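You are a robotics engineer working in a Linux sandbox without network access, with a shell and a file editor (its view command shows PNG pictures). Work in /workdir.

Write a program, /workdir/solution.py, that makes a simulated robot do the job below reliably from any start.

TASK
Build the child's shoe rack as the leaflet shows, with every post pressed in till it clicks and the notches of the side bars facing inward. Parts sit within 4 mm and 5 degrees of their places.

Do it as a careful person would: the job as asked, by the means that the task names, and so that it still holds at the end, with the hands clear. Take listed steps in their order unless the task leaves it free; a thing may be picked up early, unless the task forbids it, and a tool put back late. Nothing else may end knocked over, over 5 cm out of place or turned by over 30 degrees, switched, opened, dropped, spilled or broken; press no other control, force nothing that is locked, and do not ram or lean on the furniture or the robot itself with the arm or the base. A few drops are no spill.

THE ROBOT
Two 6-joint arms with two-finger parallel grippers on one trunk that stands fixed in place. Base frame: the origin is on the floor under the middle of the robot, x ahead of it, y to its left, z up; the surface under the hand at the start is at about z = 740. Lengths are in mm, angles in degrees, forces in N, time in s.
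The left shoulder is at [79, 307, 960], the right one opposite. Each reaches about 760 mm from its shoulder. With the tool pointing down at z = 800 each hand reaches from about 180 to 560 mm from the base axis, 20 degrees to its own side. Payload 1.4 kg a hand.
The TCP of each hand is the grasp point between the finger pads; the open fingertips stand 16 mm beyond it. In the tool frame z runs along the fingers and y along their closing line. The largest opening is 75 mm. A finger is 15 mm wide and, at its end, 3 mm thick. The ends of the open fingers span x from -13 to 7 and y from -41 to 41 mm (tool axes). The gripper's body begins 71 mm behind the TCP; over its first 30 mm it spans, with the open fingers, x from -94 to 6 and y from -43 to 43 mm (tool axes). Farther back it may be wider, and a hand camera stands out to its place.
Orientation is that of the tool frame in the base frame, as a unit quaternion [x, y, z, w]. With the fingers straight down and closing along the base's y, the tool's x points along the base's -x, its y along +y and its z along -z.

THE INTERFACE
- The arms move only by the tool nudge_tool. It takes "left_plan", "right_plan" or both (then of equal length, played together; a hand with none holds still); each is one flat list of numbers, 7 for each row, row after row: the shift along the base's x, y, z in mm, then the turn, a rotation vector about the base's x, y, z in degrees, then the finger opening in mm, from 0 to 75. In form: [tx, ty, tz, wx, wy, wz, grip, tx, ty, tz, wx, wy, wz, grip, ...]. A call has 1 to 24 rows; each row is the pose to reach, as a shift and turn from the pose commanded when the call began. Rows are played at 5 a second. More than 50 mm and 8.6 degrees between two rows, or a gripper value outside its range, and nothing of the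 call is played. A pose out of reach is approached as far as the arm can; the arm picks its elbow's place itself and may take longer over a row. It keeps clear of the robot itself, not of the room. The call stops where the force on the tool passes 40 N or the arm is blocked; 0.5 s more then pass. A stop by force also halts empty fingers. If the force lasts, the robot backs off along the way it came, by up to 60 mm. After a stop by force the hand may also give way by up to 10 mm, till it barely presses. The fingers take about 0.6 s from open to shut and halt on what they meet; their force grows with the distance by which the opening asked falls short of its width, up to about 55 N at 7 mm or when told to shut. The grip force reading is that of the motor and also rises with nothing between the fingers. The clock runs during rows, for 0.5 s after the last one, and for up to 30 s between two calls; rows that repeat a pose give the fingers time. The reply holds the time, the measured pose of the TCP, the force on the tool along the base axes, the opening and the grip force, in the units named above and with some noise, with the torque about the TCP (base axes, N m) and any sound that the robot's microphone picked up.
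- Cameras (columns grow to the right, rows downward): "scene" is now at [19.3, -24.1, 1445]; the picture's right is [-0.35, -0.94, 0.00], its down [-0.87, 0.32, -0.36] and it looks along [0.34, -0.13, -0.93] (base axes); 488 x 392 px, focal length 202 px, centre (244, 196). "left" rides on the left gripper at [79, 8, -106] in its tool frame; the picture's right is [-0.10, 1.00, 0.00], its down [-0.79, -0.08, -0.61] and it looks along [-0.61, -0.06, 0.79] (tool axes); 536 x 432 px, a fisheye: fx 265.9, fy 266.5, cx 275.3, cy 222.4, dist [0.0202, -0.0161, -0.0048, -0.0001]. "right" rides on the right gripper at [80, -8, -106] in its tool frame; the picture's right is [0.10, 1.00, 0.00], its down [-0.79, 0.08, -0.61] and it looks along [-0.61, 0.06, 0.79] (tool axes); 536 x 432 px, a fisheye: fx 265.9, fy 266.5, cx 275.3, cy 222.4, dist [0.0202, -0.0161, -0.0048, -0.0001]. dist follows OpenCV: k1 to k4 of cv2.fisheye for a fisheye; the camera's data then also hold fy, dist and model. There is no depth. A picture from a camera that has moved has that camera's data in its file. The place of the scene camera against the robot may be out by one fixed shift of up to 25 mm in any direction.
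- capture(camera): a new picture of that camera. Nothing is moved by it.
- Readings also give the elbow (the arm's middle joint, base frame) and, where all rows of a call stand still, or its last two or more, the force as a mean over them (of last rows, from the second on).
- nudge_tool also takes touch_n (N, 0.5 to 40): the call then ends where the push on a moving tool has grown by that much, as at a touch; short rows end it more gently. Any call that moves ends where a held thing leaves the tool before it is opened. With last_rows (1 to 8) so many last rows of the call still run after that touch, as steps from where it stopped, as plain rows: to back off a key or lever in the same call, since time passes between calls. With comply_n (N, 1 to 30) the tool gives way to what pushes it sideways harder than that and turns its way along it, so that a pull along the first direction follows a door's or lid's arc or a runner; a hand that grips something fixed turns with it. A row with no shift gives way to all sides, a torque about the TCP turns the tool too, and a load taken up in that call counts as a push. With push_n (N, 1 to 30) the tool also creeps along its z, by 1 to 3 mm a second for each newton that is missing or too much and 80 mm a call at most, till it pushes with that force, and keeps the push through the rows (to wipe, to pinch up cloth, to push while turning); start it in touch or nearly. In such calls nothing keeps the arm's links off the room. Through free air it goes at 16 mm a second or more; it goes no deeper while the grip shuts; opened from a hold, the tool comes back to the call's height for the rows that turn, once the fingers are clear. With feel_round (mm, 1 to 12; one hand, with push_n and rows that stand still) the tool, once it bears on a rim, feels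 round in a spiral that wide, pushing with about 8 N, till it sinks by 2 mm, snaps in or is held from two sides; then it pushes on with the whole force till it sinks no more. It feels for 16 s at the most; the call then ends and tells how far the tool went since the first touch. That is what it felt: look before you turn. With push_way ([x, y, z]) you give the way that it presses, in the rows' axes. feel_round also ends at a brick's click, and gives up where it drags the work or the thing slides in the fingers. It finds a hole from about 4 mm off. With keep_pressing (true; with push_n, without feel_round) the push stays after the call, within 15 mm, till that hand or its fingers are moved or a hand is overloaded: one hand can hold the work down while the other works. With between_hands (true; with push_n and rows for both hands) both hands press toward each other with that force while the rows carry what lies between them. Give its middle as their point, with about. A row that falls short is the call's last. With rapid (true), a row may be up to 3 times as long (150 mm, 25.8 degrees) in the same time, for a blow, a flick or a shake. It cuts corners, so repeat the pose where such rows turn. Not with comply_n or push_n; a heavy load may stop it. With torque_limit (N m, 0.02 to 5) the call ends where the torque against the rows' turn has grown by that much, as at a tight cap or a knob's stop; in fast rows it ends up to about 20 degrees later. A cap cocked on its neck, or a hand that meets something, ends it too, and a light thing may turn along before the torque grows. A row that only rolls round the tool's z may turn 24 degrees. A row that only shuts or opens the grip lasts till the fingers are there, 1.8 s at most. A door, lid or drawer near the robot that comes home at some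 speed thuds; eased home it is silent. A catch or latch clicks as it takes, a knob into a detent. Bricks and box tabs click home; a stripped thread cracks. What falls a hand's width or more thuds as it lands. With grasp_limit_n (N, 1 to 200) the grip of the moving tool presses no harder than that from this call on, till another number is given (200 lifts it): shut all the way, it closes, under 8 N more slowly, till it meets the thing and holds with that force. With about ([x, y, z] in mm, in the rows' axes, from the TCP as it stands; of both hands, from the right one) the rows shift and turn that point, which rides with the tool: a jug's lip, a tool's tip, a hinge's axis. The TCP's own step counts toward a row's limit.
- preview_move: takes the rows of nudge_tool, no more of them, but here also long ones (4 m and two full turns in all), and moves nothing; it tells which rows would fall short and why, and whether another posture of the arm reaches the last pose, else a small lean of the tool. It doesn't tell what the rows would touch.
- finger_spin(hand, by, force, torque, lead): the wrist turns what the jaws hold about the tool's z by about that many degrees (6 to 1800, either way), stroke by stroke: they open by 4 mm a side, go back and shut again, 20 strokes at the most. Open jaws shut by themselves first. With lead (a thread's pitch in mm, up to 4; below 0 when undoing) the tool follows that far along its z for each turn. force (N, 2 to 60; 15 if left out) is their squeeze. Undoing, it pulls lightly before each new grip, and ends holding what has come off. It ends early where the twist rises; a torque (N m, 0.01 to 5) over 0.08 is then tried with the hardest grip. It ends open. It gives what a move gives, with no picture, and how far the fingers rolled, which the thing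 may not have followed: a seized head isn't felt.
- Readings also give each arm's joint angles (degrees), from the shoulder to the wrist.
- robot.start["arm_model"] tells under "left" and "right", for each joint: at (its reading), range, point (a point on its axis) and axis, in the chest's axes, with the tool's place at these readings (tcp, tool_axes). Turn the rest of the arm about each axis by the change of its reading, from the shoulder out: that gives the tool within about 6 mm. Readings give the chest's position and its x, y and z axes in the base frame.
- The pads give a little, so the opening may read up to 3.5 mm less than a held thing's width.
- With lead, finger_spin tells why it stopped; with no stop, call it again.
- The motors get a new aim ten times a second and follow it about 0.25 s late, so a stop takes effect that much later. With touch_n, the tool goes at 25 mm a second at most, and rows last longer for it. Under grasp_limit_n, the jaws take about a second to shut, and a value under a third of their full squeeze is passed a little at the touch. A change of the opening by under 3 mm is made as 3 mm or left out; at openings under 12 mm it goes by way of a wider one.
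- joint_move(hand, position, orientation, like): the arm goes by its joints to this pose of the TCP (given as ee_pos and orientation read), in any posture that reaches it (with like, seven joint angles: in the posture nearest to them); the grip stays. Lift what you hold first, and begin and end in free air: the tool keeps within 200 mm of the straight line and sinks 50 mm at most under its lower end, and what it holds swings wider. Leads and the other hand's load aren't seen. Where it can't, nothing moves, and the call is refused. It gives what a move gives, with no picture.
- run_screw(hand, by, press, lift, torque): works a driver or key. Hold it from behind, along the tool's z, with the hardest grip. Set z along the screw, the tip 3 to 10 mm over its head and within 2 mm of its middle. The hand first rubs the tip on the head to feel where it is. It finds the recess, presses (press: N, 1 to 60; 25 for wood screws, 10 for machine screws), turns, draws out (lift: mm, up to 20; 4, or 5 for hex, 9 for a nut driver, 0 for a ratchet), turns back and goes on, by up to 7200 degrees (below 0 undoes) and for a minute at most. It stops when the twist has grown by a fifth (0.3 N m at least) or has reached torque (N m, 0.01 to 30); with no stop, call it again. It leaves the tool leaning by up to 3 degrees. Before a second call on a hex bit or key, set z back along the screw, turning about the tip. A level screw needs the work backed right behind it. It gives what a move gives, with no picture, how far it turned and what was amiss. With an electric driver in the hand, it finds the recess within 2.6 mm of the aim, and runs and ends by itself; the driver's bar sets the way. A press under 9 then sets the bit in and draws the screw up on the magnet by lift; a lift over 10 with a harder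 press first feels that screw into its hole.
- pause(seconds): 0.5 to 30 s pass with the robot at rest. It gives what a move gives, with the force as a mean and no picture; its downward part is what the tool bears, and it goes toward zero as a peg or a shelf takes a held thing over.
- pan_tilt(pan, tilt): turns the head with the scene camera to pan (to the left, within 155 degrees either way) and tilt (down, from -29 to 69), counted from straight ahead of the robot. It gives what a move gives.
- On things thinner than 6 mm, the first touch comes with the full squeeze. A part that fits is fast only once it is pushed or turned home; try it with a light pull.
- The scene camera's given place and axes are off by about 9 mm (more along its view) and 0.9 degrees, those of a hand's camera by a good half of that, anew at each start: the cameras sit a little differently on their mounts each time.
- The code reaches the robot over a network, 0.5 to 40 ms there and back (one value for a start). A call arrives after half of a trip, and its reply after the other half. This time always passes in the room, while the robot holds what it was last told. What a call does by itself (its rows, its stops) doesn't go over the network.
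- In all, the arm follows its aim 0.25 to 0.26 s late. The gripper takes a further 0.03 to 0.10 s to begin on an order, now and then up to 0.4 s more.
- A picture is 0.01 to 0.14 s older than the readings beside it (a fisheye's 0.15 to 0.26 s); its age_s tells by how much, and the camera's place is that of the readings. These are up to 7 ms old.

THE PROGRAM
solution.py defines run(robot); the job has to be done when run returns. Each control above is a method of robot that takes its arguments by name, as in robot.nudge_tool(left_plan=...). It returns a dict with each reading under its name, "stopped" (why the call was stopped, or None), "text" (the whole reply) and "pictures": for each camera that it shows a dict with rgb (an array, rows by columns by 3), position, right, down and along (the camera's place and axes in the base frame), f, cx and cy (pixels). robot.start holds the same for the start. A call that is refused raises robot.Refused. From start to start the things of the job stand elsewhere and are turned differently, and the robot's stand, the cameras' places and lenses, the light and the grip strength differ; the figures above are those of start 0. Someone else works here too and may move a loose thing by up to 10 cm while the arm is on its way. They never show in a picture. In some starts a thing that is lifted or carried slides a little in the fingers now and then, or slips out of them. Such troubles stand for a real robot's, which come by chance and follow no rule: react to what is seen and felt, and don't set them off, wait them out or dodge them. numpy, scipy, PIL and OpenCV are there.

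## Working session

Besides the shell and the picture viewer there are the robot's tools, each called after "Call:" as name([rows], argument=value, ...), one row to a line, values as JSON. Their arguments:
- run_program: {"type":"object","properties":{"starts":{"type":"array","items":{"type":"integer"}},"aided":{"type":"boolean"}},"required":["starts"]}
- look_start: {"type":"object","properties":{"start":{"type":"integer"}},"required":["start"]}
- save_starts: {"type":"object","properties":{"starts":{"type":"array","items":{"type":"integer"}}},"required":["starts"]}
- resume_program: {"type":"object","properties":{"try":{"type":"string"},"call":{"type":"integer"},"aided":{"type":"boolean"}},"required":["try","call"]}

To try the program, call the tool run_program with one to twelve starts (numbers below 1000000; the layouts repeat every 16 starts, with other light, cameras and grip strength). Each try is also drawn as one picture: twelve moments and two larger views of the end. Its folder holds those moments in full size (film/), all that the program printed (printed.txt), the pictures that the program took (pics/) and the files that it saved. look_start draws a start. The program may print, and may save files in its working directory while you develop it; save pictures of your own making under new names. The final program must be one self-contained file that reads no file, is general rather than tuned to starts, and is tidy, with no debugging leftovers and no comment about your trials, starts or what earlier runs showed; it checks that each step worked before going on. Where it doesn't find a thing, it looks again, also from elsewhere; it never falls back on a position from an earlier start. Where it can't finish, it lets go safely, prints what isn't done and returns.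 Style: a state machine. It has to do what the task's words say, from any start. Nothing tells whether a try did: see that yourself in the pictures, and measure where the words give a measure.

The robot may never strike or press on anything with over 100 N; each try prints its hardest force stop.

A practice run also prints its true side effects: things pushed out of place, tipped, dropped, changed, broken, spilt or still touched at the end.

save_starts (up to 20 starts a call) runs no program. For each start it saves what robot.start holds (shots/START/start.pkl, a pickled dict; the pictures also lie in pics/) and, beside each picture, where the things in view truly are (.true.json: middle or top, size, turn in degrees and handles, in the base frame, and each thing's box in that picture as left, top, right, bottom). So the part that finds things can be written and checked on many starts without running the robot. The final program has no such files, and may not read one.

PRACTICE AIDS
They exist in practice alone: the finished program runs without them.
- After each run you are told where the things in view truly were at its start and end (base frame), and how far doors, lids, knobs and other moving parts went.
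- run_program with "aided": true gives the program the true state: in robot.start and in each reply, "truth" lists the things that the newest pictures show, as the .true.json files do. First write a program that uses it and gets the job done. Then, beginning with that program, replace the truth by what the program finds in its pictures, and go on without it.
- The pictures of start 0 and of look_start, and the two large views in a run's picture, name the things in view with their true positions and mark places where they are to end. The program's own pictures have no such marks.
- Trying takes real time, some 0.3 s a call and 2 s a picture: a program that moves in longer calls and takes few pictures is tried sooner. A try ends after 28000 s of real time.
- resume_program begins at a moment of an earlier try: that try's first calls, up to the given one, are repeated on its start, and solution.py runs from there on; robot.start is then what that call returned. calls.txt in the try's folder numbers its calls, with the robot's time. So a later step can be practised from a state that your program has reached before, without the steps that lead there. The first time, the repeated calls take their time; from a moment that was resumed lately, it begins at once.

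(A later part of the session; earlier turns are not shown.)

View /workdir/v/lay.png

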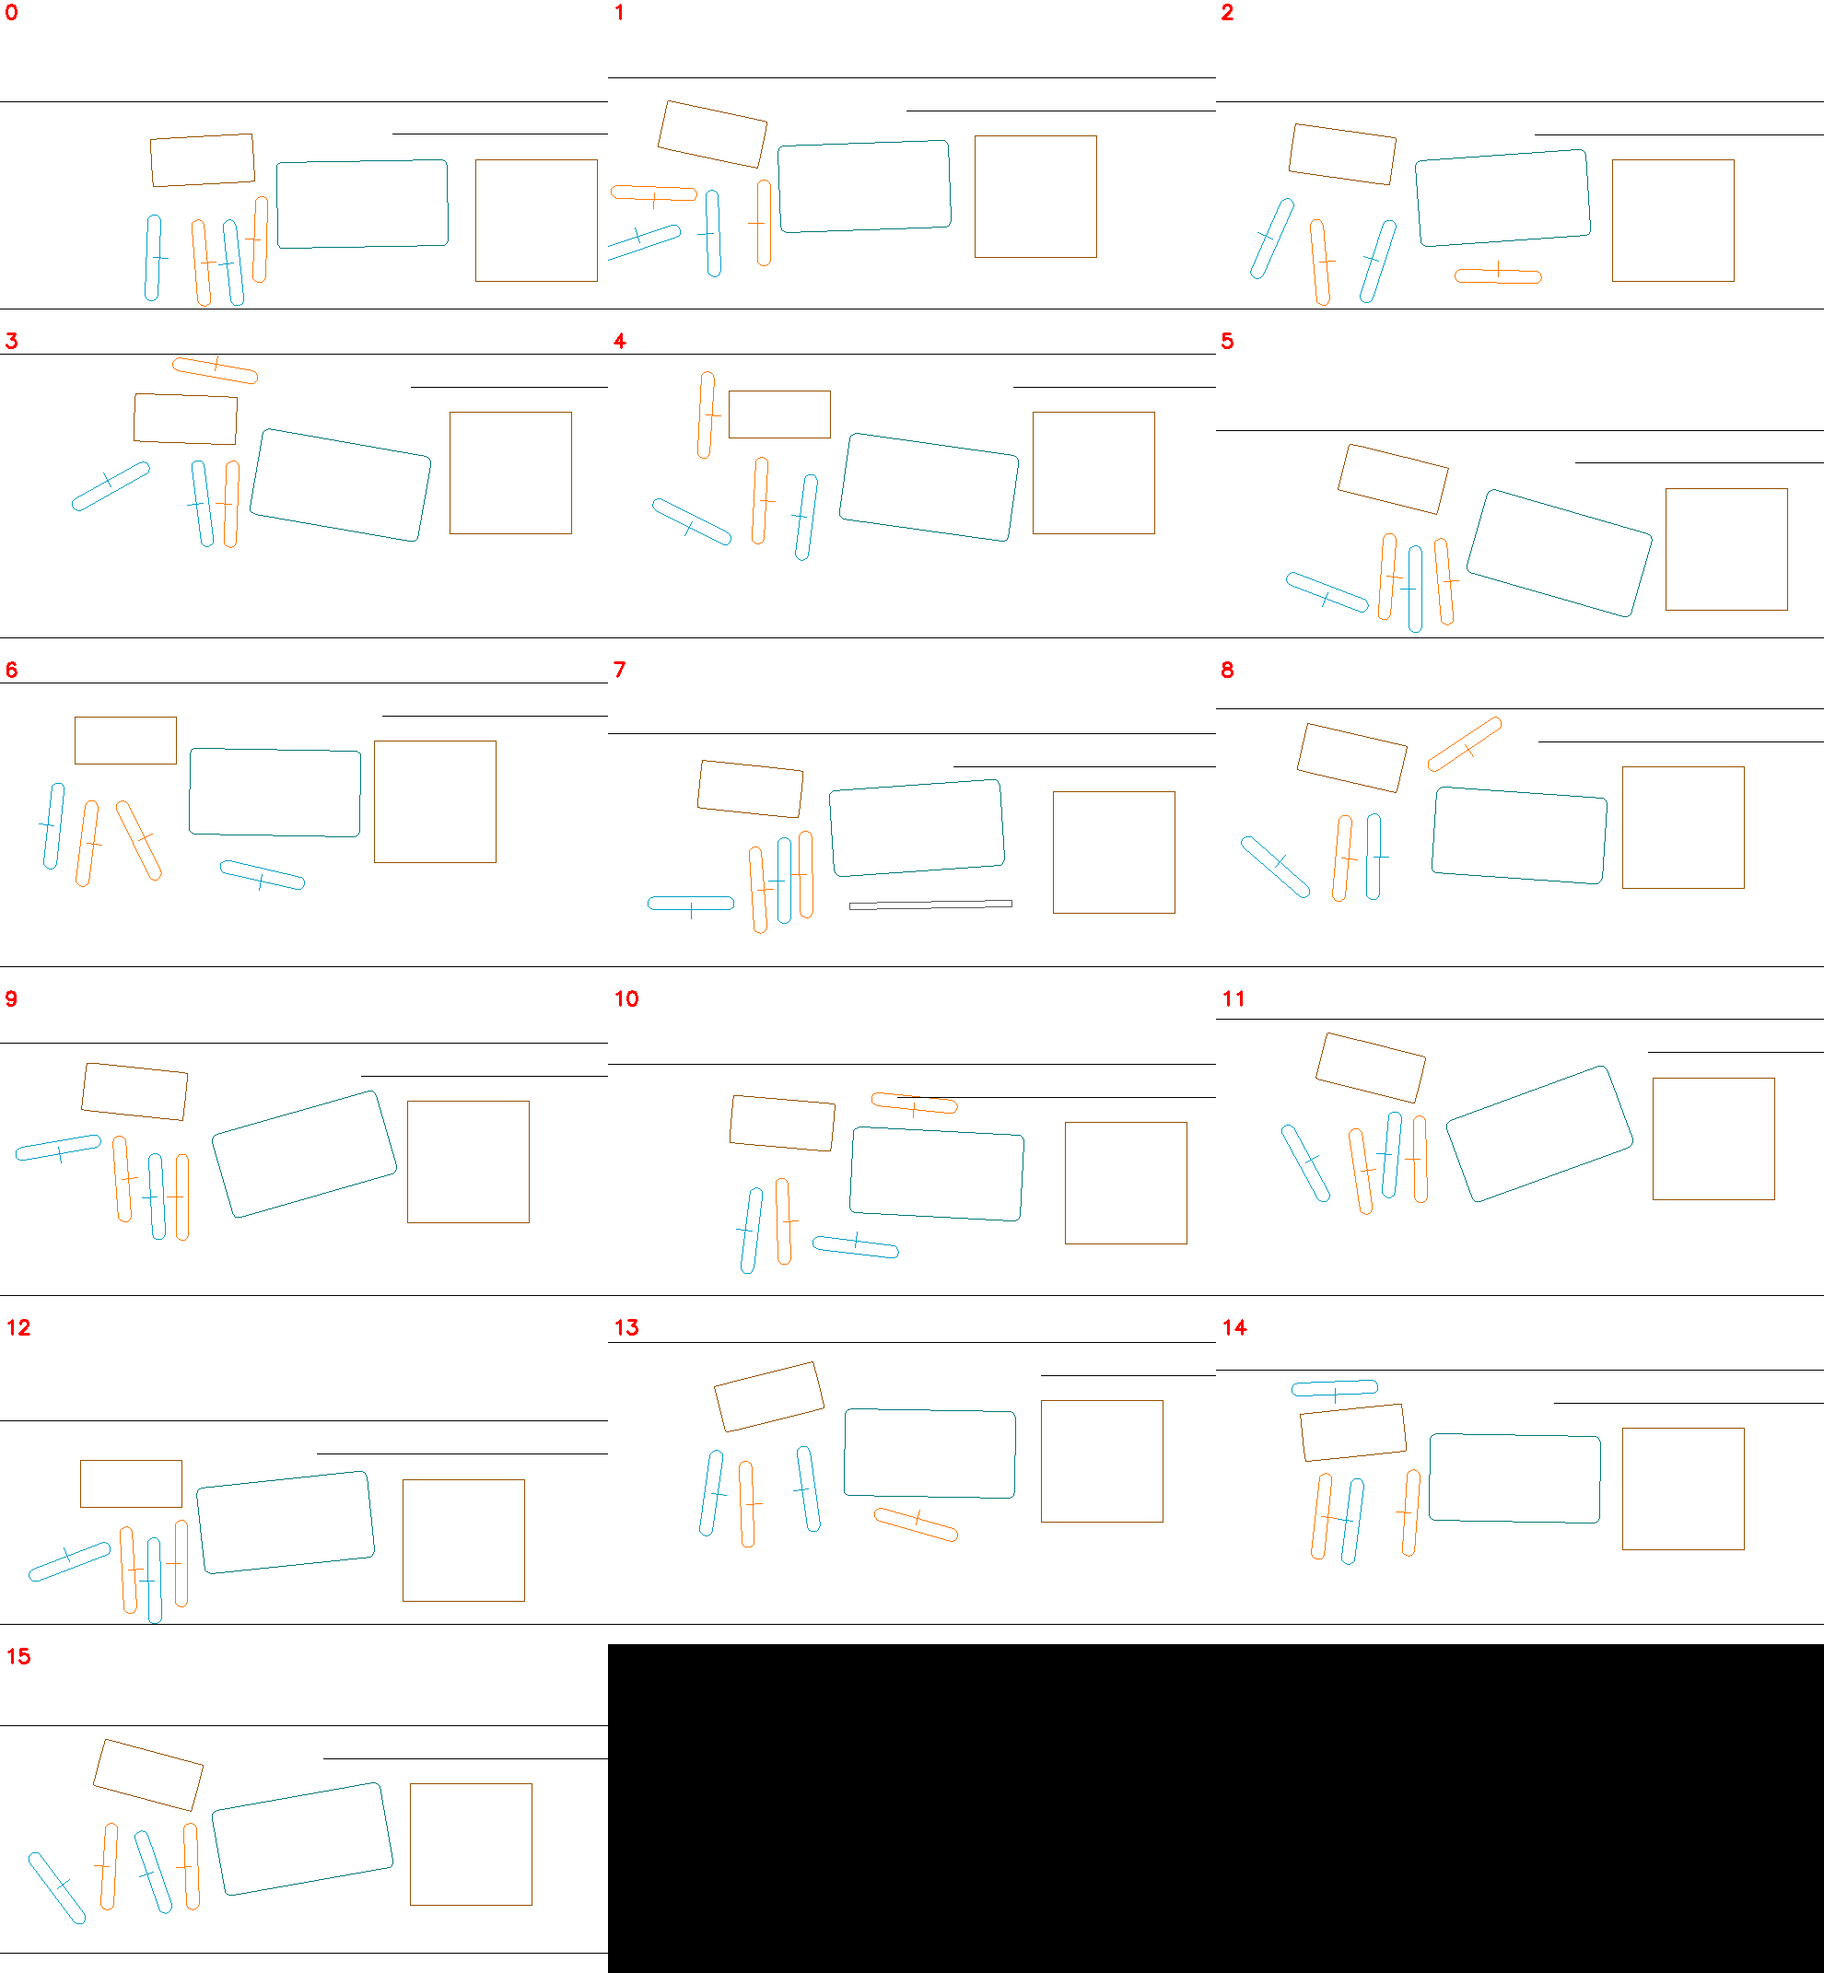

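```bash
cd /workdir/dev && export OMP_NUM_THREADS=1 && cat > t32.py <<'E'
from fake import *
def setup(n):
    rb=Fake(n); job=rb.job=Job(rb); b=job.belief; L=LAY[n]
    b.put(b.shelf,L['shelf'],spread(1,.1))
    for t,k in zip(b.things[1:3],('block','holder')):
        b.put(t,L[k],spread(1,.1)); kind,slots,d=STORES[t.kind]
        for p,x in zip(b.of(kind),slots[::-1]): b.put(p,t.pose@x,d,t)
    for kind,k in((MIDDLE_BAR,'middle'),(TOP_BAR,'top')):
        for i,(p,x) in enumerate(zip(b.of(kind),L[k])): b.put(p,x,spread(1,.1))
    r=job.room; r.window,r.leaflet,r.leaflet_end=L['wall']; r.take_stock()
    return job
if __name__=='__main__':
  n=int(sys.argv[1]); job=setup(n); b=job.belief
  for part in b.of(*BARS):
    print(part.kind.name,part.pose[:3,3],heading(part.pose[:3,1]))
    for h in HANDS:
      for along in (0,30,50):
        row=[]
        for tilt in (-30,-15,0,15,30):
            g=min(bar_grasps([(along,tilt,0,4,0)]),key=lambda g:(part.pose@g.pose)[0,0]); T=part.pose@g.pose
            q=b.kin[h].inverse(np.array([shifted(T,d*UP) for d in (0,22,65)])); m=b.kin[h].margin(q).min()
            row.append('m%3d g%3d'%(m,job.room.clearance(h,q,38,ignore=[part],alone=True).min()) if m>-89 else '   --    ')
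        print('  ',h,along,' | '.join(row))
E
python t32.py 0; cat /workdir/shots/0/pics/000_scene.json | head -c 600
```

```text
middle bar [251. 298. 740.] -1.9999999999999971
   left 0 m 23 g-42 | m 36 g -6 | m 30 g-18 | m 15 g-45 | m  1 g-33
   left 30 m 19 g-37 | m 33 g-14 | m 37 g  0 | m 22 g-16 | m  7 g-22
   left 50 m 16 g-46 | m 31 g-16 | m 42 g  0 | m 27 g  0 | m 11 g-15
   right 0    --     |    --     |    --     |    --     |    --    
   right 30    --     |    --     |    --     |    --     |    --    
   right 50    --     |    --     |    --     |    --     |    --    
middle bar [241. 139. 740.] -174.0
   left 0 m 24 g-31 | m 36 g  5 | m 40 g-27 | m 29 g-45 | m 20 g-33
   left 30 m 20 g-47 | m 33 g -7 | m 46 g  1 | m 34 g-25 | m 23 g-23
   left 50 m 17 g-36 | m 31 g-14 | m 45 g  8 | m 37 g -5 | m 26 g-22
   right 0    --     |    --     | m 18 g-27 | m 32 g-45 | m 44 g-33
   right 30    --     |    --     | m 12 g  1 | m 30 g-25 | m 44 g-23
   right 50    --     |    --     | m -1 g  8 | m 28 g -5 | m 44 g-22
top bar [241. 203. 740.] 4.999999999999998
   left 0 m 24 g-33 | m 37 g  5 | m 32 g-28 | m 19 g-45 | m  8 g-33
   left 30 m 20 g-46 | m 34 g -8 | m 39 g  1 | m 25 g-25 | m 13 g-23
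   left 50 m 18 g-35 | m 32 g-15 | m 43 g  8 | m 29 g -5 | m 16 g-22
   right 0    --     |    --     |    --     |    --     | m 26 g-33
   right 30    --     |    --     |    --     |    --     | m 19 g-23
   right 50    --     |    --     |    --     |    --     | m 12 g-22
top bar [287.  86. 740.] 178.0
   left 0 m 12 g -6 | m 28 g  8 | m 43 g  8 | m 46 g-10 | m 34 g-22
   left 30 m  6 g-17 | m 24 g-15 | m 40 g  0 | m 52 g  7 | m 39 g  0
   left 50 m  2 g-17 | m 21 g-14 | m 38 g-15 | m 55 g  5 | m 42 g  6
   right 0    --     | m  9 g -8 | m 25 g  8 | m 37 g-10 | m 48 g-22
   right 30    --     | m  0 g-15 | m 21 g  0 | m 36 g  7 | m 49 g  0
   right 50    --     |    --     | m 17 g-15 | m 34 g  5 | m 49 g  6
{"position": [19.3, -24.1, 1445.0], "right": [-0.3462, -0.9382, 0.0], "down": [-0.8744, 0.3227, -0.3624], "along": [0.34, -0.1254, -0.932], "f": 201.9, "cx": 244.0, "cy": 196.0, "age_s": 0.08}
```

View /workdir/start0/pics/000_scene.png

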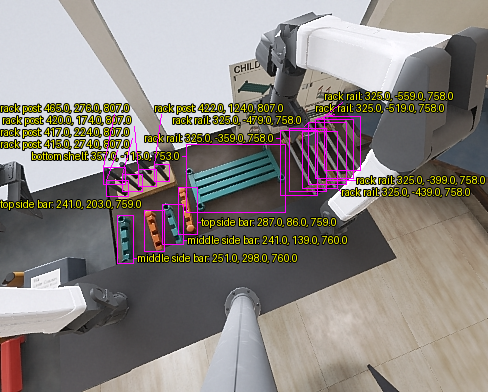

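```bash
cd /workdir && ls runs/012_start0 runs/012_start0/film && cat dev/exp2.py | head -30
```

```text
runs/012_start0:
calls.txt
film
film.png
log.pkl
pics
printed.txt
solution.py
start.pkl

runs/012_start0/film:
00_0s.png
01_10s.png
02_28s.png
03_41s.png
04_54s.png
05_71s.png
06_83s.png
07_103s.png
08_117s.png
09_132s.png
10_157s.png
11_175s.png
import sys,pickle; sys.path.insert(0,'/workdir/src')
from a_geometry import *
np.set_printoptions(precision=2,suppress=True,linewidth=180)
D0=np.array([.4,1.6,1.0,1.3,1.0,.95])*DEG
class Arm:
    def __init__(s,robot,h,log):
        s.robot,s.h,s.log=robot,h,log; s.k=Kinematics(robot.start,h); s.read(robot.start); s.aim=s.q.copy(); s.cmd=s.T.copy()
    def read(s,r):
        s.r=r; h=s.h; s.T=pose(Rotation.from_quat(r[h+'_orientation']).as_matrix(),r[h+'_ee_pos']); q=np.array(r[h+'_joint angles'])[JOINTS]*DEG
        F=s.k.forward(q); W=np.array([10,10,10,1000,1000,1000.]); A=s.k.jacobian(q,F[:3,3])*W[:,None]
        s.q=q+np.linalg.solve(A.T@A+np.eye(6)/(.03*DEG)**2,A.T@(W*between(F,s.T)))
    def play(s,qs,tag,g=75):
        for i in range(0,len(qs),24):
            q0=s.q; Ts=s.k.forward(np.array(qs[i:i+24])); rows=[np.r_[between(s.cmd,T)*[1,1,1,1/DEG,1/DEG,1/DEG],g] for T in Ts]
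            r=s.robot.nudge_tool(**{s.h+'_plan':np.ravel(rows).tolist()}); s.read(r); s.cmd=Ts[-1]; s.aim=qs[i:i+24][-1]
            ex=[l for l in r['text'].split('\n') if not l.startswith(('left_','right_','chest','head','t:')) and 'joints allow' not in l]
            if ex: print(tag,ex)
            if r['stopped']: s.cmd=s.T.copy(); s.aim=s.q.copy()
            s.log.append(dict(kind='move',h=s.h,tag=tag,q0=q0,q=s.q,aims=np.array(qs[i:i+24]),r={k:v for k,v in r.items() if k!='pictures'}))
    def ramp(s,qs):
        out=[];a=s.aim
        for b in qs:
            d=between(s.k.forward(a),s.k.forward(b)); n=int(max(norm(d[:3])/38,norm(d[3:])/DEG/7,np.abs(a-b).max()/DEG/7))+1
            out+=[a+(b-a)*i/n for i in range(1,n+1)]; a=b
        return out
    def go(s,T,tag='go',hold=2):
        q=s.k.inverse(T); assert s.k.margin(q)>2,(T,q/DEG); a=q+np.sign(q-s.q)*D0; s.play(s.ramp([a])+[a]*hold,tag)
    def approach(s,T,lead,e,n,tag):
        q=s.k.inverse(T); pre=q-lead; sg=np.sign(lead)
        s.play(s.ramp([pre+np.sign(pre-s.q)*D0,pre+np.sign(pre-s.q)*D0]+[pre+e+lead*i/n for i in range(1,n+1)]+[q+e]*2),tag); return q
```

View /workdir/runs/012_start0/film.png

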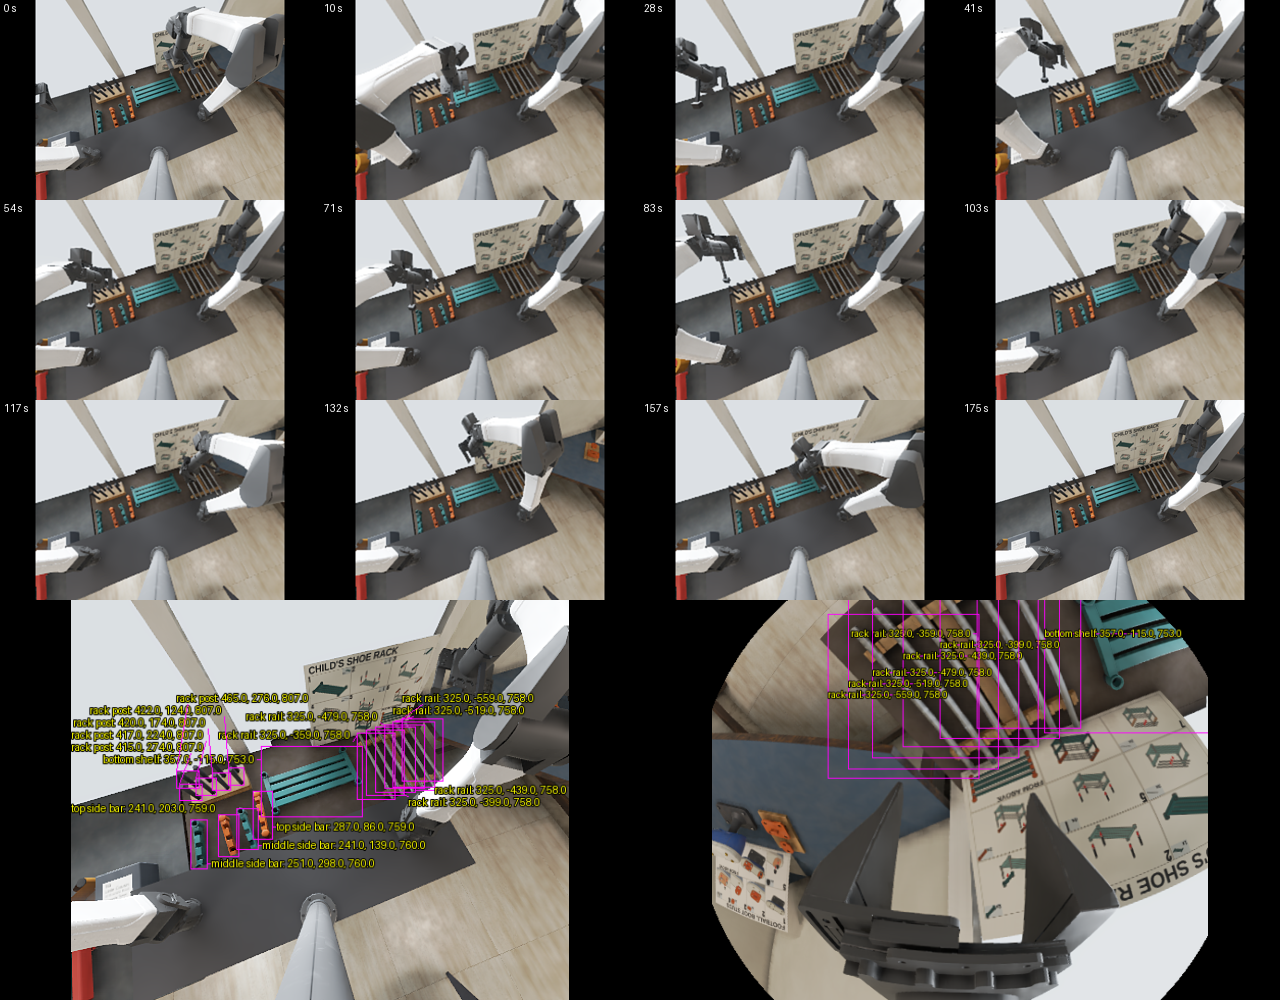

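```bash
cd /workdir && cat > dev/exp3.py <<'E'
def run(robot):
    np.set_printoptions(precision=1,suppress=True,linewidth=200)
    job=Job(robot); b=job.belief; out=open('exp.txt','w')
    def prev(h,Ts,g=38):
        a=job.arms[h]; here=a.kin.forward(a.aim)
        rows=[np.r_[between(here,T)/[1,1,1,DEG,DEG,DEG],g] for T in Ts]
        try: t=robot.preview_move(**{h+'_plan':np.ravel(rows).tolist()})['text']
        except robot.Refused as e: t='REFUSED '+str(e)
        return t
    for y in (150,):
        for z in (765,800,840):
            xs=np.arange(270,170,-5)
            print('plate',y,z,xs,prev('left',[tool([300,y,z])]+[tool([x,y,z]) for x in xs]),file=out)
    xs=np.arange(270,170,-5)
    print('plate y300',prev('left',[tool([300,300,765])]+[tool([x,300,765]) for x in xs]),file=out)
    L=tool([344,38,1147],-64,104); job.arms['left'].opening=13
    job.arms['left'].travel([b.kin['left'].inverse(L)])
    R=tool([344,0,1147],64,104)
    ys=np.arange(-60,50,5)
    print('hands',ys,prev('right',[shifted(R,[0,-150,0])]+[shifted(R,[0,y,0]) for y in ys]),file=out)
    zs=np.arange(-150,-20,6)
    print('hands z',zs,prev('right',[shifted(R,[0,-150,-150])]+[shifted(R,[0,38,z]) for z in zs]),file=out)
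    out.close(); print(open('exp.txt').read())
E
python build.py solution.py dev/exp3.py
```

```text
(no output)
```

Call:
run_program(starts=[0])

```text
start 0: the program ran to its end; ended at 5 s after 7 calls; force stops 0; side effects: none; picture: runs/013_start0/film.png
truly, at the start (base frame, mm): bottom shelf middle [357.0, -115.0, 753.0], turned -89.0 degrees; middle side bar middle [251.0, 298.0, 760.0], turned -92.0 degrees; middle side bar middle [241.0, 139.0, 760.0], turned 96.0 degrees; rack rail middle [325.0, -359.0, 758.0], turned 0.0 degrees; rack rail middle [325.0, -399.0, 758.0], turned 0.0 degrees; rack rail middle [325.0, -439.0, 758.0], turned 0.0 degrees; top side bar middle [241.0, 203.0, 759.0], turned -85.0 degrees; top side bar middle [287.0, 86.0, 759.0], turned 88.0 degrees; rack rail middle [325.0, -479.0, 758.0], turned 0.0 degrees; rack rail middle [325.0, -519.0, 758.0], turned 0.0 degrees; rack rail middle [325.0, -559.0, 758.0], turned 0.0 degrees; rack post middle [415.0, 274.0, 807.0], turned -87.0 degrees; rack post middle [417.0, 224.0, 807.0], turned -87.0 degrees; rack post middle [420.0, 174.0, 807.0], turned -87.0 degrees; rack post middle [422.0, 124.0, 807.0], turned -87.0 degrees; rack post middle [465.0, 276.0, 807.0], turned -87.0 degrees
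truly, at the end (base frame, mm): bottom shelf middle [357.0, -115.0, 753.0], turned -89.0 degrees; middle side bar middle [251.0, 298.0, 760.0], turned -92.0 degrees; middle side bar middle [241.0, 139.0, 760.0], turned 96.0 degrees; rack rail middle [325.0, -359.0, 758.0], turned 0.0 degrees; rack rail middle [325.0, -399.0, 758.0], turned 0.0 degrees; rack rail middle [325.0, -439.0, 758.0], turned 0.0 degrees; top side bar middle [241.0, 203.0, 759.0], turned -85.0 degrees; top side bar middle [287.0, 86.0, 759.0], turned 88.0 degrees; rack rail middle [325.0, -479.0, 758.0], turned 0.0 degrees; rack rail middle [325.0, -519.0, 758.0], turned 0.0 degrees; rack rail middle [325.0, -559.0, 758.0], turned 0.0 degrees; rack post middle [415.0, 274.0, 807.0], turned -87.0 degrees; rack post middle [417.0, 224.0, 807.0], turned -87.0 degrees; rack post middle [420.0, 174.0, 807.0], turned -87.0 degrees; rack post middle [422.0, 124.0, 807.0], turned -87.0 degrees; rack post middle [465.0, 276.0, 807.0], turned -87.0 degrees
plate 150 765 [270 265 260 255 250 245 240 235 230 225 220 215 210 205 200 195 190 185 180 175] every row is in reach
plate 150 800 [270 265 260 255 250 245 240 235 230 225 220 215 210 205 200 195 190 185 180 175] every row is in reach
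plate 150 840 [270 265 260 255 250 245 240 235 230 225 220 215 210 205 200 195 190 185 180 175] every row is in reach
plate y300 left hand would fall short: row 16, 17, 18, 19, 20, 21 (row 16: the arm would meet the robot's body; short by 6.0 mm and 0.0 degrees; no clear posture reaches the last pose from here; it does with the tool turned by [-11.0, 11.0, 0.0] degrees about the base axes)
hands [-60 -55 -50 -45 -40 -35 -30 -25 -20 -15 -10  -5   0   5  10  15  20  25  30  35  40  45] every row is in reach
hands z [-150 -144 -138 -132 -126 -120 -114 -108 -102  -96  -90  -84  -78  -72  -66  -60  -54  -48  -42  -36  -30  -24] right hand would fall short: row 1, 2, 3, 4 (row 1: joint 4 at its end (1 is at the shoulder); short by 7.0 mm and 9.0 degrees; another posture of the arm reaches the last pose)
```

```bash
cd /workdir && ls runs/012_start0/pics | head -50; cd dev; python - <<'E'
from common import *
st=pickle.load(open('/workdir/shots/0/start.pkl','rb'))
print(st['arm_model']['left'])
p=st['pictures']['scene']; v=View('scene',p); img=cv2.resize(cv2.imread('/workdir/runs/012_start0/film/11_175s.png'),None,fx=2.5,fy=2.5,interpolation=cv2.INTER_CUBIC); print(img.shape)
for x,c in((80,(0,0,255)),(100,(0,255,0)),(120,(255,0,0)),(140,(0,255,255))):
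    P=np.array([[x,y,900] for y in range(-400,401,50)]); 
    for u in v.pixels(apply(inv(v.given),P)): cv2.circle(img,tuple(((u+.5)*2.5).astype(int)),2,c,-1)
cv2.imwrite('/workdir/v/a.png',img)
E
```

```text
000_left.json
000_left.png
000_right.json
000_right.png
000_scene.json
000_scene.png
003_scene.json
003_scene.png
005_left.json
005_left.png
008_left.json
008_left.png
010_left.json
010_left.png
013_left.json
013_left.png
015_left.json
015_left.png
018_left.json
018_left.png
020_left.json
020_left.png
023_left.json
023_left.png
071_right.json
071_right.png
073_right.json
073_right.png
076_right.json
076_right.png
078_right.json
078_right.png
081_right.json
081_right.png
083_right.json
083_right.png
085_right.json
085_right.png
088_right.json
088_right.png
{'at': [-19.19, 7.48, 0.0, 92.94, 81.63, 91.2, -18.43], 'range': [[-148.0, 173.0], [-88.0, 118.0], [0.0, 0.0], [2.0, 175.0], [-88.0, 88.0], [2.0, 178.0], [-118.0, 118.0]], 'point': [[60.0, 300.0, -40.9], [78.9, 306.6, 0.0], [78.9, 306.6, 0.0], [111.3, 317.8, 261.8], [349.2, 400.6, 276.5], [383.9, 412.8, 201.1], [345.2, 400.1, 167.2]], 'axis': [[0.0, 0.0, -1.0], [-0.3288, 0.9444, 0.0], [0.0, 0.0, 0.0], [-0.3288, 0.9444, 0.0], [-0.3288, 0.9444, 0.0], [0.9438, 0.3286, -0.0358], [0.0406, -0.008, 0.9991]], 'slides': [False, False, False, False, False, False, False], 'tcp': [295.9, 400.5, 38.1], 'tool_axes': [[-0.9991, -0.0131, 0.0405], [-0.0128, 0.9999, 0.0085], [-0.0406, 0.008, -0.9991]]}
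(1000, 1600, 3)
```

View /workdir/v/a.png

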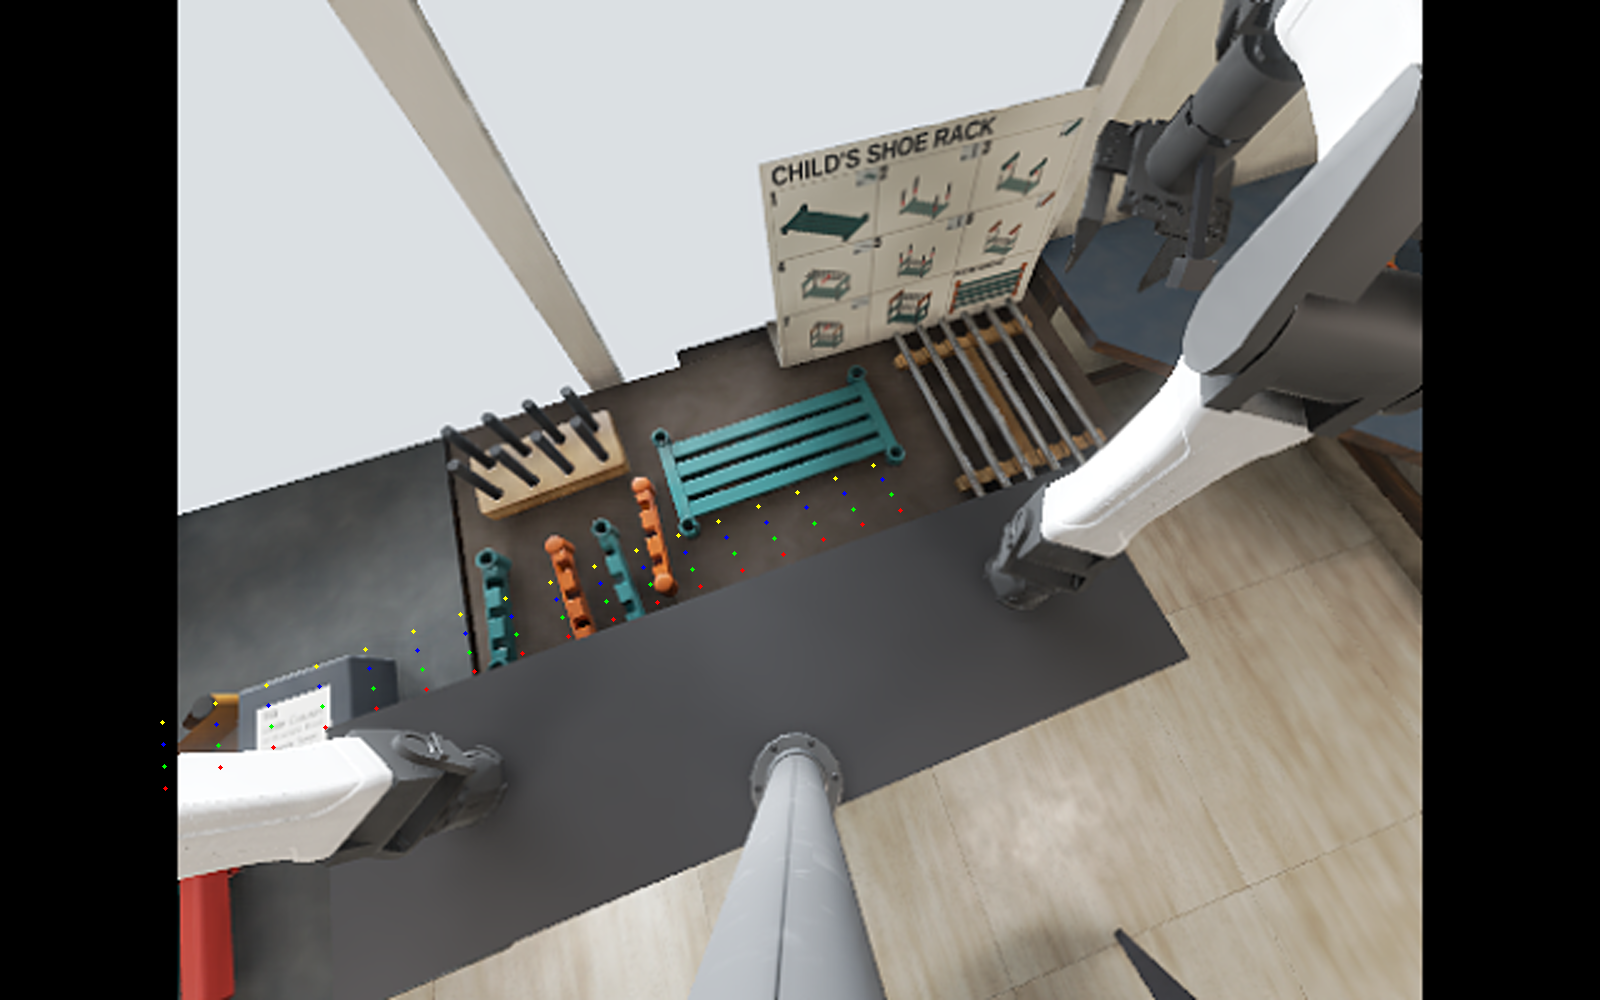

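```bash
cd /workdir && cat > dev/snap.py <<'E'
import pickle, os, time, io, traceback
def dump_obj(obj, path):
    names = {id(v): k for k, v in globals().items() if isinstance(v, Kind) or (isinstance(v, type) and v.__module__ == Kind.__module__)}
    class P(pickle.Pickler):
        def persistent_id(s, o):
            if id(o) in names: return names[id(o)]
            if isinstance(o, View): return '<view>'
            if type(o).__name__ in ('Proxy', 'Fake'): return '<robot>'
    with open(path, 'wb') as f: P(f).dump(obj)
def load_obj(path, robot=None):
    class U(pickle.Unpickler):
        def persistent_load(s, k): return None if k == '<view>' else robot if k == '<robot>' else globals()[k]
    return U(open(path, 'rb')).load()
E
cat > dev/trace.py <<'E'
np.set_printoptions(precision=1, suppress=True, linewidth=200)
NAMES = {'bottom shelf': SHELF, 'rack post': POST, 'rack rail': RAIL, 'middle side bar': MIDDLE_BAR, 'top side bar': TOP_BAR}
LOG = open('trace.txt', 'w', buffering=1)
def log(*a): print(*a, file=LOG)
class Proxy:
    def __init__(s, robot): s.robot, s.start, s.Refused, s.n, s.last, s.truth = robot, robot.start, robot.Refused, 0, None, None
    def __getattr__(s, name):
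        def call(**kw):
            s.n += 1
            r = getattr(s.robot, name)(**kw)
            if r.get('truth'): s.truth = r['truth']
            if name == 'capture': s.last = r
            else:
                ex = [l for l in r['text'].split('\n') if not l.startswith(('left_', 'right_', 'chest', 'head', 't:', 'truth')) and 'joints allow' not in l]
                h = next((h for h in HANDS if h + '_plan' in kw), None)
                if h: log('      #%d t=%.0f' % (s.n, r['t']), h, len(kw[h + '_plan']) // 7, 'rows', np.array(r[h + '_ee_pos']), 'F', np.array(r[h + '_contact_force']), 'w', r[h + '_grip_width'], ' | '.join(ex)[:400])
            return r
        return call
def overlay(sight, view, fits, s=1.5):
    b = sight.belief; img = cv2.resize((255 * (view.rgb / 255) ** .8)[:, :, ::-1].astype(np.uint8), None, fx=s, fy=s, interpolation=cv2.INTER_CUBIC)
    for t in b.known():
        X = inv(b.camera(view.name)) @ b.where(t); P, o = sight.outline(view, t.kind, X, sight.surroundings(view.name, thing=t))
        for u in (view.pixels(apply(X, P)) + .5) * s - .5: cv2.circle(img, tuple(np.round(u * 16).astype(int)), 10, (255, 0, 255), -1, cv2.LINE_AA, 4)
        if t.kind in BARS:
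            u = (view.pixels(apply(X, [[0, 0, 34], [22, 0, 34]])) * s).astype(int); cv2.line(img, tuple(u[0]), tuple(u[1]), (0, 255, 255), 1)
        if fits.get(t) and len(P):
            u = (view.pixels(apply(X, P.mean(0))) * s).astype(int); cv2.putText(img, '%d' % (100 * fits[t].share), tuple(u), 0, .45, (0, 255, 0), 1)
    return img
def truth_errors(job):
    b, out = job.belief, []
    def mid(t): return apply(b.where(t), t.kind.shape.ball[:3] * (t.kind is not SHELF) + [0, 0, 13 * (t.kind is SHELF)])
    for t in [b.shelf] + ([job.move.part] if job.move else []):
        c = [np.array(x['centre']) for x in job.robot.truth or [] if NAMES.get(x['name']) is t.kind]
        if t.pose is not None and c: d = min((mid(t) - x for x in c), key=norm); out.append(f'{t.kind.name} {d}')
    return '; '.join(out)
FITS = {}
_follow, _look, _press, _hover = Sight.follow, Job.look, Arm.press, Job.hover
def follow(s, view, t):
    FITS[t] = f = _follow(s, view, t); return f
def look(s, hand):
    n = s.robot.n + 1; FITS.clear(); dump_obj(s, f'snaps/look{n:03d}.pkl'); t0 = time.process_time()
    v = _look(s, hand); b = s.belief
    log(f'    look #{n} {hand} {time.process_time() - t0:.1f}s known {len(b.known())}', ' '.join(f'{t.kind.name[:2]}{b.things.index(t)}:{f.share * 100:.0f}/{f.count}' for t, f in FITS.items() if f), '|', truth_errors(s))
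    p = s.move and s.move.part
    if p and p.hand and s.move.action == 'fit': log('       misfit', s.misfit(p, b.shelf.pose @ s.seat.pose).ravel(), 'unsure %.2f' % s.unsure(p))
    cv2.imwrite(f'over/{n:03d}.jpg', overlay(s.sight, v, FITS)); return v
def press(s, q, point, force): log('     press', force); _press(s, q, point, force)
def hover(s, arm, T, place, good=0.0):
    _hover(s, arm, T, place, good); log('       hovered', s.misfit(s.belief.held(arm.hand), place).ravel())
Sight.follow, Job.look, Arm.press, Job.hover = follow, look, press, hover
def wrap(name, f):
    def state(s):
        m = s.move
        if name not in ('recover',) or True: dump_obj(s, f'snaps/state{s.robot.n:03d}_{name}.pkl')
        log(f'#{s.robot.n} {name}: {s.seat.name}', (m.hand, round(float(m.cost), 1), m.tool[:3, 3], m.tool[:3, 2]) if m and name in ('pick', 'fit', 'hand_over', 'set_down') else '')
        try: return f(s)
        except Trouble as t: log('  TROUBLE', t); raise
    setattr(Job, name, state)
for _n in STATES: wrap(_n, getattr(Job, _n))
def run(robot):
    os.makedirs('snaps', exist_ok=True); os.makedirs('over', exist_ok=True); robot = Proxy(robot); t0 = time.time()
    if RESUME:
        job = load_obj(RESUME, robot); name = os.path.basename(RESUME); robot.n = int(name[5:8])
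        st = pickle.load(open('/workdir/shots/0/start.pkl', 'rb')); job.planner.fields = Planner(job.belief, job.room, job.sight, st).fields
        job.run(name[9:-4])
    else: Job(robot).run()
    print('calls', robot.n, 'real', round(time.time() - t0))
E
cat > mk.sh <<'E'
#!/bin/bash
# usage: mk.sh [snapshot to resume from]
cd /workdir
echo "RESUME = '$1'; STATES = 'survey choose search pick carry hand_over set_down fit secure press inspect recover finish'.split()" > dev/conf.py
python build.py solution.py dev/snap.py dev/conf.py dev/trace.py $2
E
chmod +x mk.sh; sed -i "s#'/workdir/dev/lib.py'\]#'/workdir/dev/lib.py','/workdir/dev/snap.py']#" dev/common.py
python - <<'E'
p='/workdir/src/g_plan.py'; s=open(p).read()
s=s.replace("**{kind: roomy(kind, BAR_GRASPS) for kind in BARS}}","MIDDLE_BAR: BAR_GRASPS, TOP_BAR: BAR_GRASPS}")
open(p,'w').write(s)
E
./mk.sh; cd dev; python - <<'E'
from common import *
for s,f in ((0,'012_start0'),(3,'012_start3'),(9,'012_start9'),(14,'012_start14')):
    LAY=pickle.load(open('layouts.pkl','rb')); st=pickle.load(open(f'/workdir/shots/{s}/start.pkl','rb')); b=Belief(st); sg=Sight(b)
    for h in HANDS: b.moved(h,np.array(st[h+'_joint angles'])[JOINTS]*DEG,np.zeros(6),75)
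    p=json.load(open(f'/workdir/runs/{f}/pics/003_scene.json')); p['rgb']=cv2.imread(f'/workdir/runs/{f}/pics/003_scene.png')[:,:,::-1]
    v=sg.view('scene',p); b.shelf.pose=LAY[s]['shelf']; print(s,sg.back_of_table(v)-[*LAY[s]['holder'][[0,0],3],0],LAY[s]['holder'][:2,3])
E
```

```text
0 [ 239.5  172.  -175. ] [ 325. -459.]Traceback (most recent call last):
  File "<stdin>", line 5, in <module>
FileNotFoundError: [Errno 2] No such file or directory: '/workdir/runs/012_start3/pics/003_scene.json'
```

Call:
run_program(starts=[4], aided=true)

```text
start 4: the program ran to its end; ended at 222 s after 120 calls; force stops 0; side effects: none; picture: runs/014_start4/film.png
truly, at the start (base frame, mm): bottom shelf middle [447.0, -34.0, 753.0], turned -98.0 degrees; middle side bar middle [379.0, 434.0, 760.0], turned 153.0 degrees; middle side bar middle [388.0, 208.0, 760.0], turned 83.0 degrees; rack rail middle [475.0, -259.0, 758.0], turned 0.0 degrees; rack rail middle [475.0, -299.0, 758.0], turned 0.0 degrees; rack rail middle [475.0, -339.0, 758.0], turned 0.0 degrees; top side bar middle [421.0, 300.0, 759.0], turned -93.0 degrees; top side bar middle [590.0, 407.0, 759.0], turned -93.0 degrees; rack rail middle [475.0, -379.0, 758.0], turned 0.0 degrees; rack rail middle [475.0, -419.0, 758.0], turned 0.0 degrees; rack rail middle [475.0, -459.0, 758.0], turned 0.0 degrees; rack post middle [566.0, 336.0, 807.0], turned -90.0 degrees; rack post middle [566.0, 286.0, 807.0], turned -90.0 degrees; rack post middle [566.0, 236.0, 807.0], turned -90.0 degrees; rack post middle [566.0, 186.0, 807.0], turned -90.0 degrees; rack post middle [616.0, 336.0, 807.0], turned -90.0 degrees
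truly, at the end (base frame, mm): bottom shelf middle [460.0, -35.0, 753.0], turned -103.0 degrees; middle side bar middle [379.0, 434.0, 760.0], turned 153.0 degrees; middle side bar middle [388.0, 208.0, 760.0], turned 83.0 degrees; rack rail middle [475.0, -259.0, 758.0], turned 0.0 degrees; rack rail middle [475.0, -299.0, 758.0], turned 0.0 degrees; rack rail middle [475.0, -339.0, 758.0], turned 0.0 degrees; top side bar middle [421.0, 300.0, 759.0], turned -93.0 degrees; top side bar middle [590.0, 407.0, 759.0], turned -93.0 degrees; rack rail middle [475.0, -379.0, 758.0], turned 0.0 degrees; rack rail middle [475.0, -419.0, 758.0], turned 0.0 degrees; rack rail middle [475.0, -459.0, 758.0], turned 0.0 degrees; rack post middle [590.0, 52.0, 758.0], turned 83.0 degrees; rack post middle [566.0, 286.0, 807.0], turned -90.0 degrees; rack post middle [566.0, 236.0, 807.0], turned -90.0 degrees; rack post middle [566.0, 186.0, 807.0], turned -90.0 degrees; rack post middle [616.0, 336.0, 807.0], turned -90.0 degrees
lower far left post, press: the fingers missed the post
lower far left post, press: the fingers missed the post
lower far left post, press: the post has been moved
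lower far left post, press: the fingers missed the post
lower far left post, press: the fingers missed the post
lower far left post, press: the fingers missed the post
lower far left post, press: the fingers missed the post
lower far left post, press: the fingers missed the post
lower far left post, press: the fingers missed the post
lower far left post, press: the fingers missed the post
lower far left post, press: the fingers missed the post
Not done: lower far left post, lower far right post, lower near left post, lower near right post, left middle bar, right middle bar, lower far rail, lower middle rail, lower near rail, upper far left post, upper far right post, upper near left post, upper near right post, left top bar, right top bar, upper far rail, upper middle rail, upper near rail
calls 120 real 294
```

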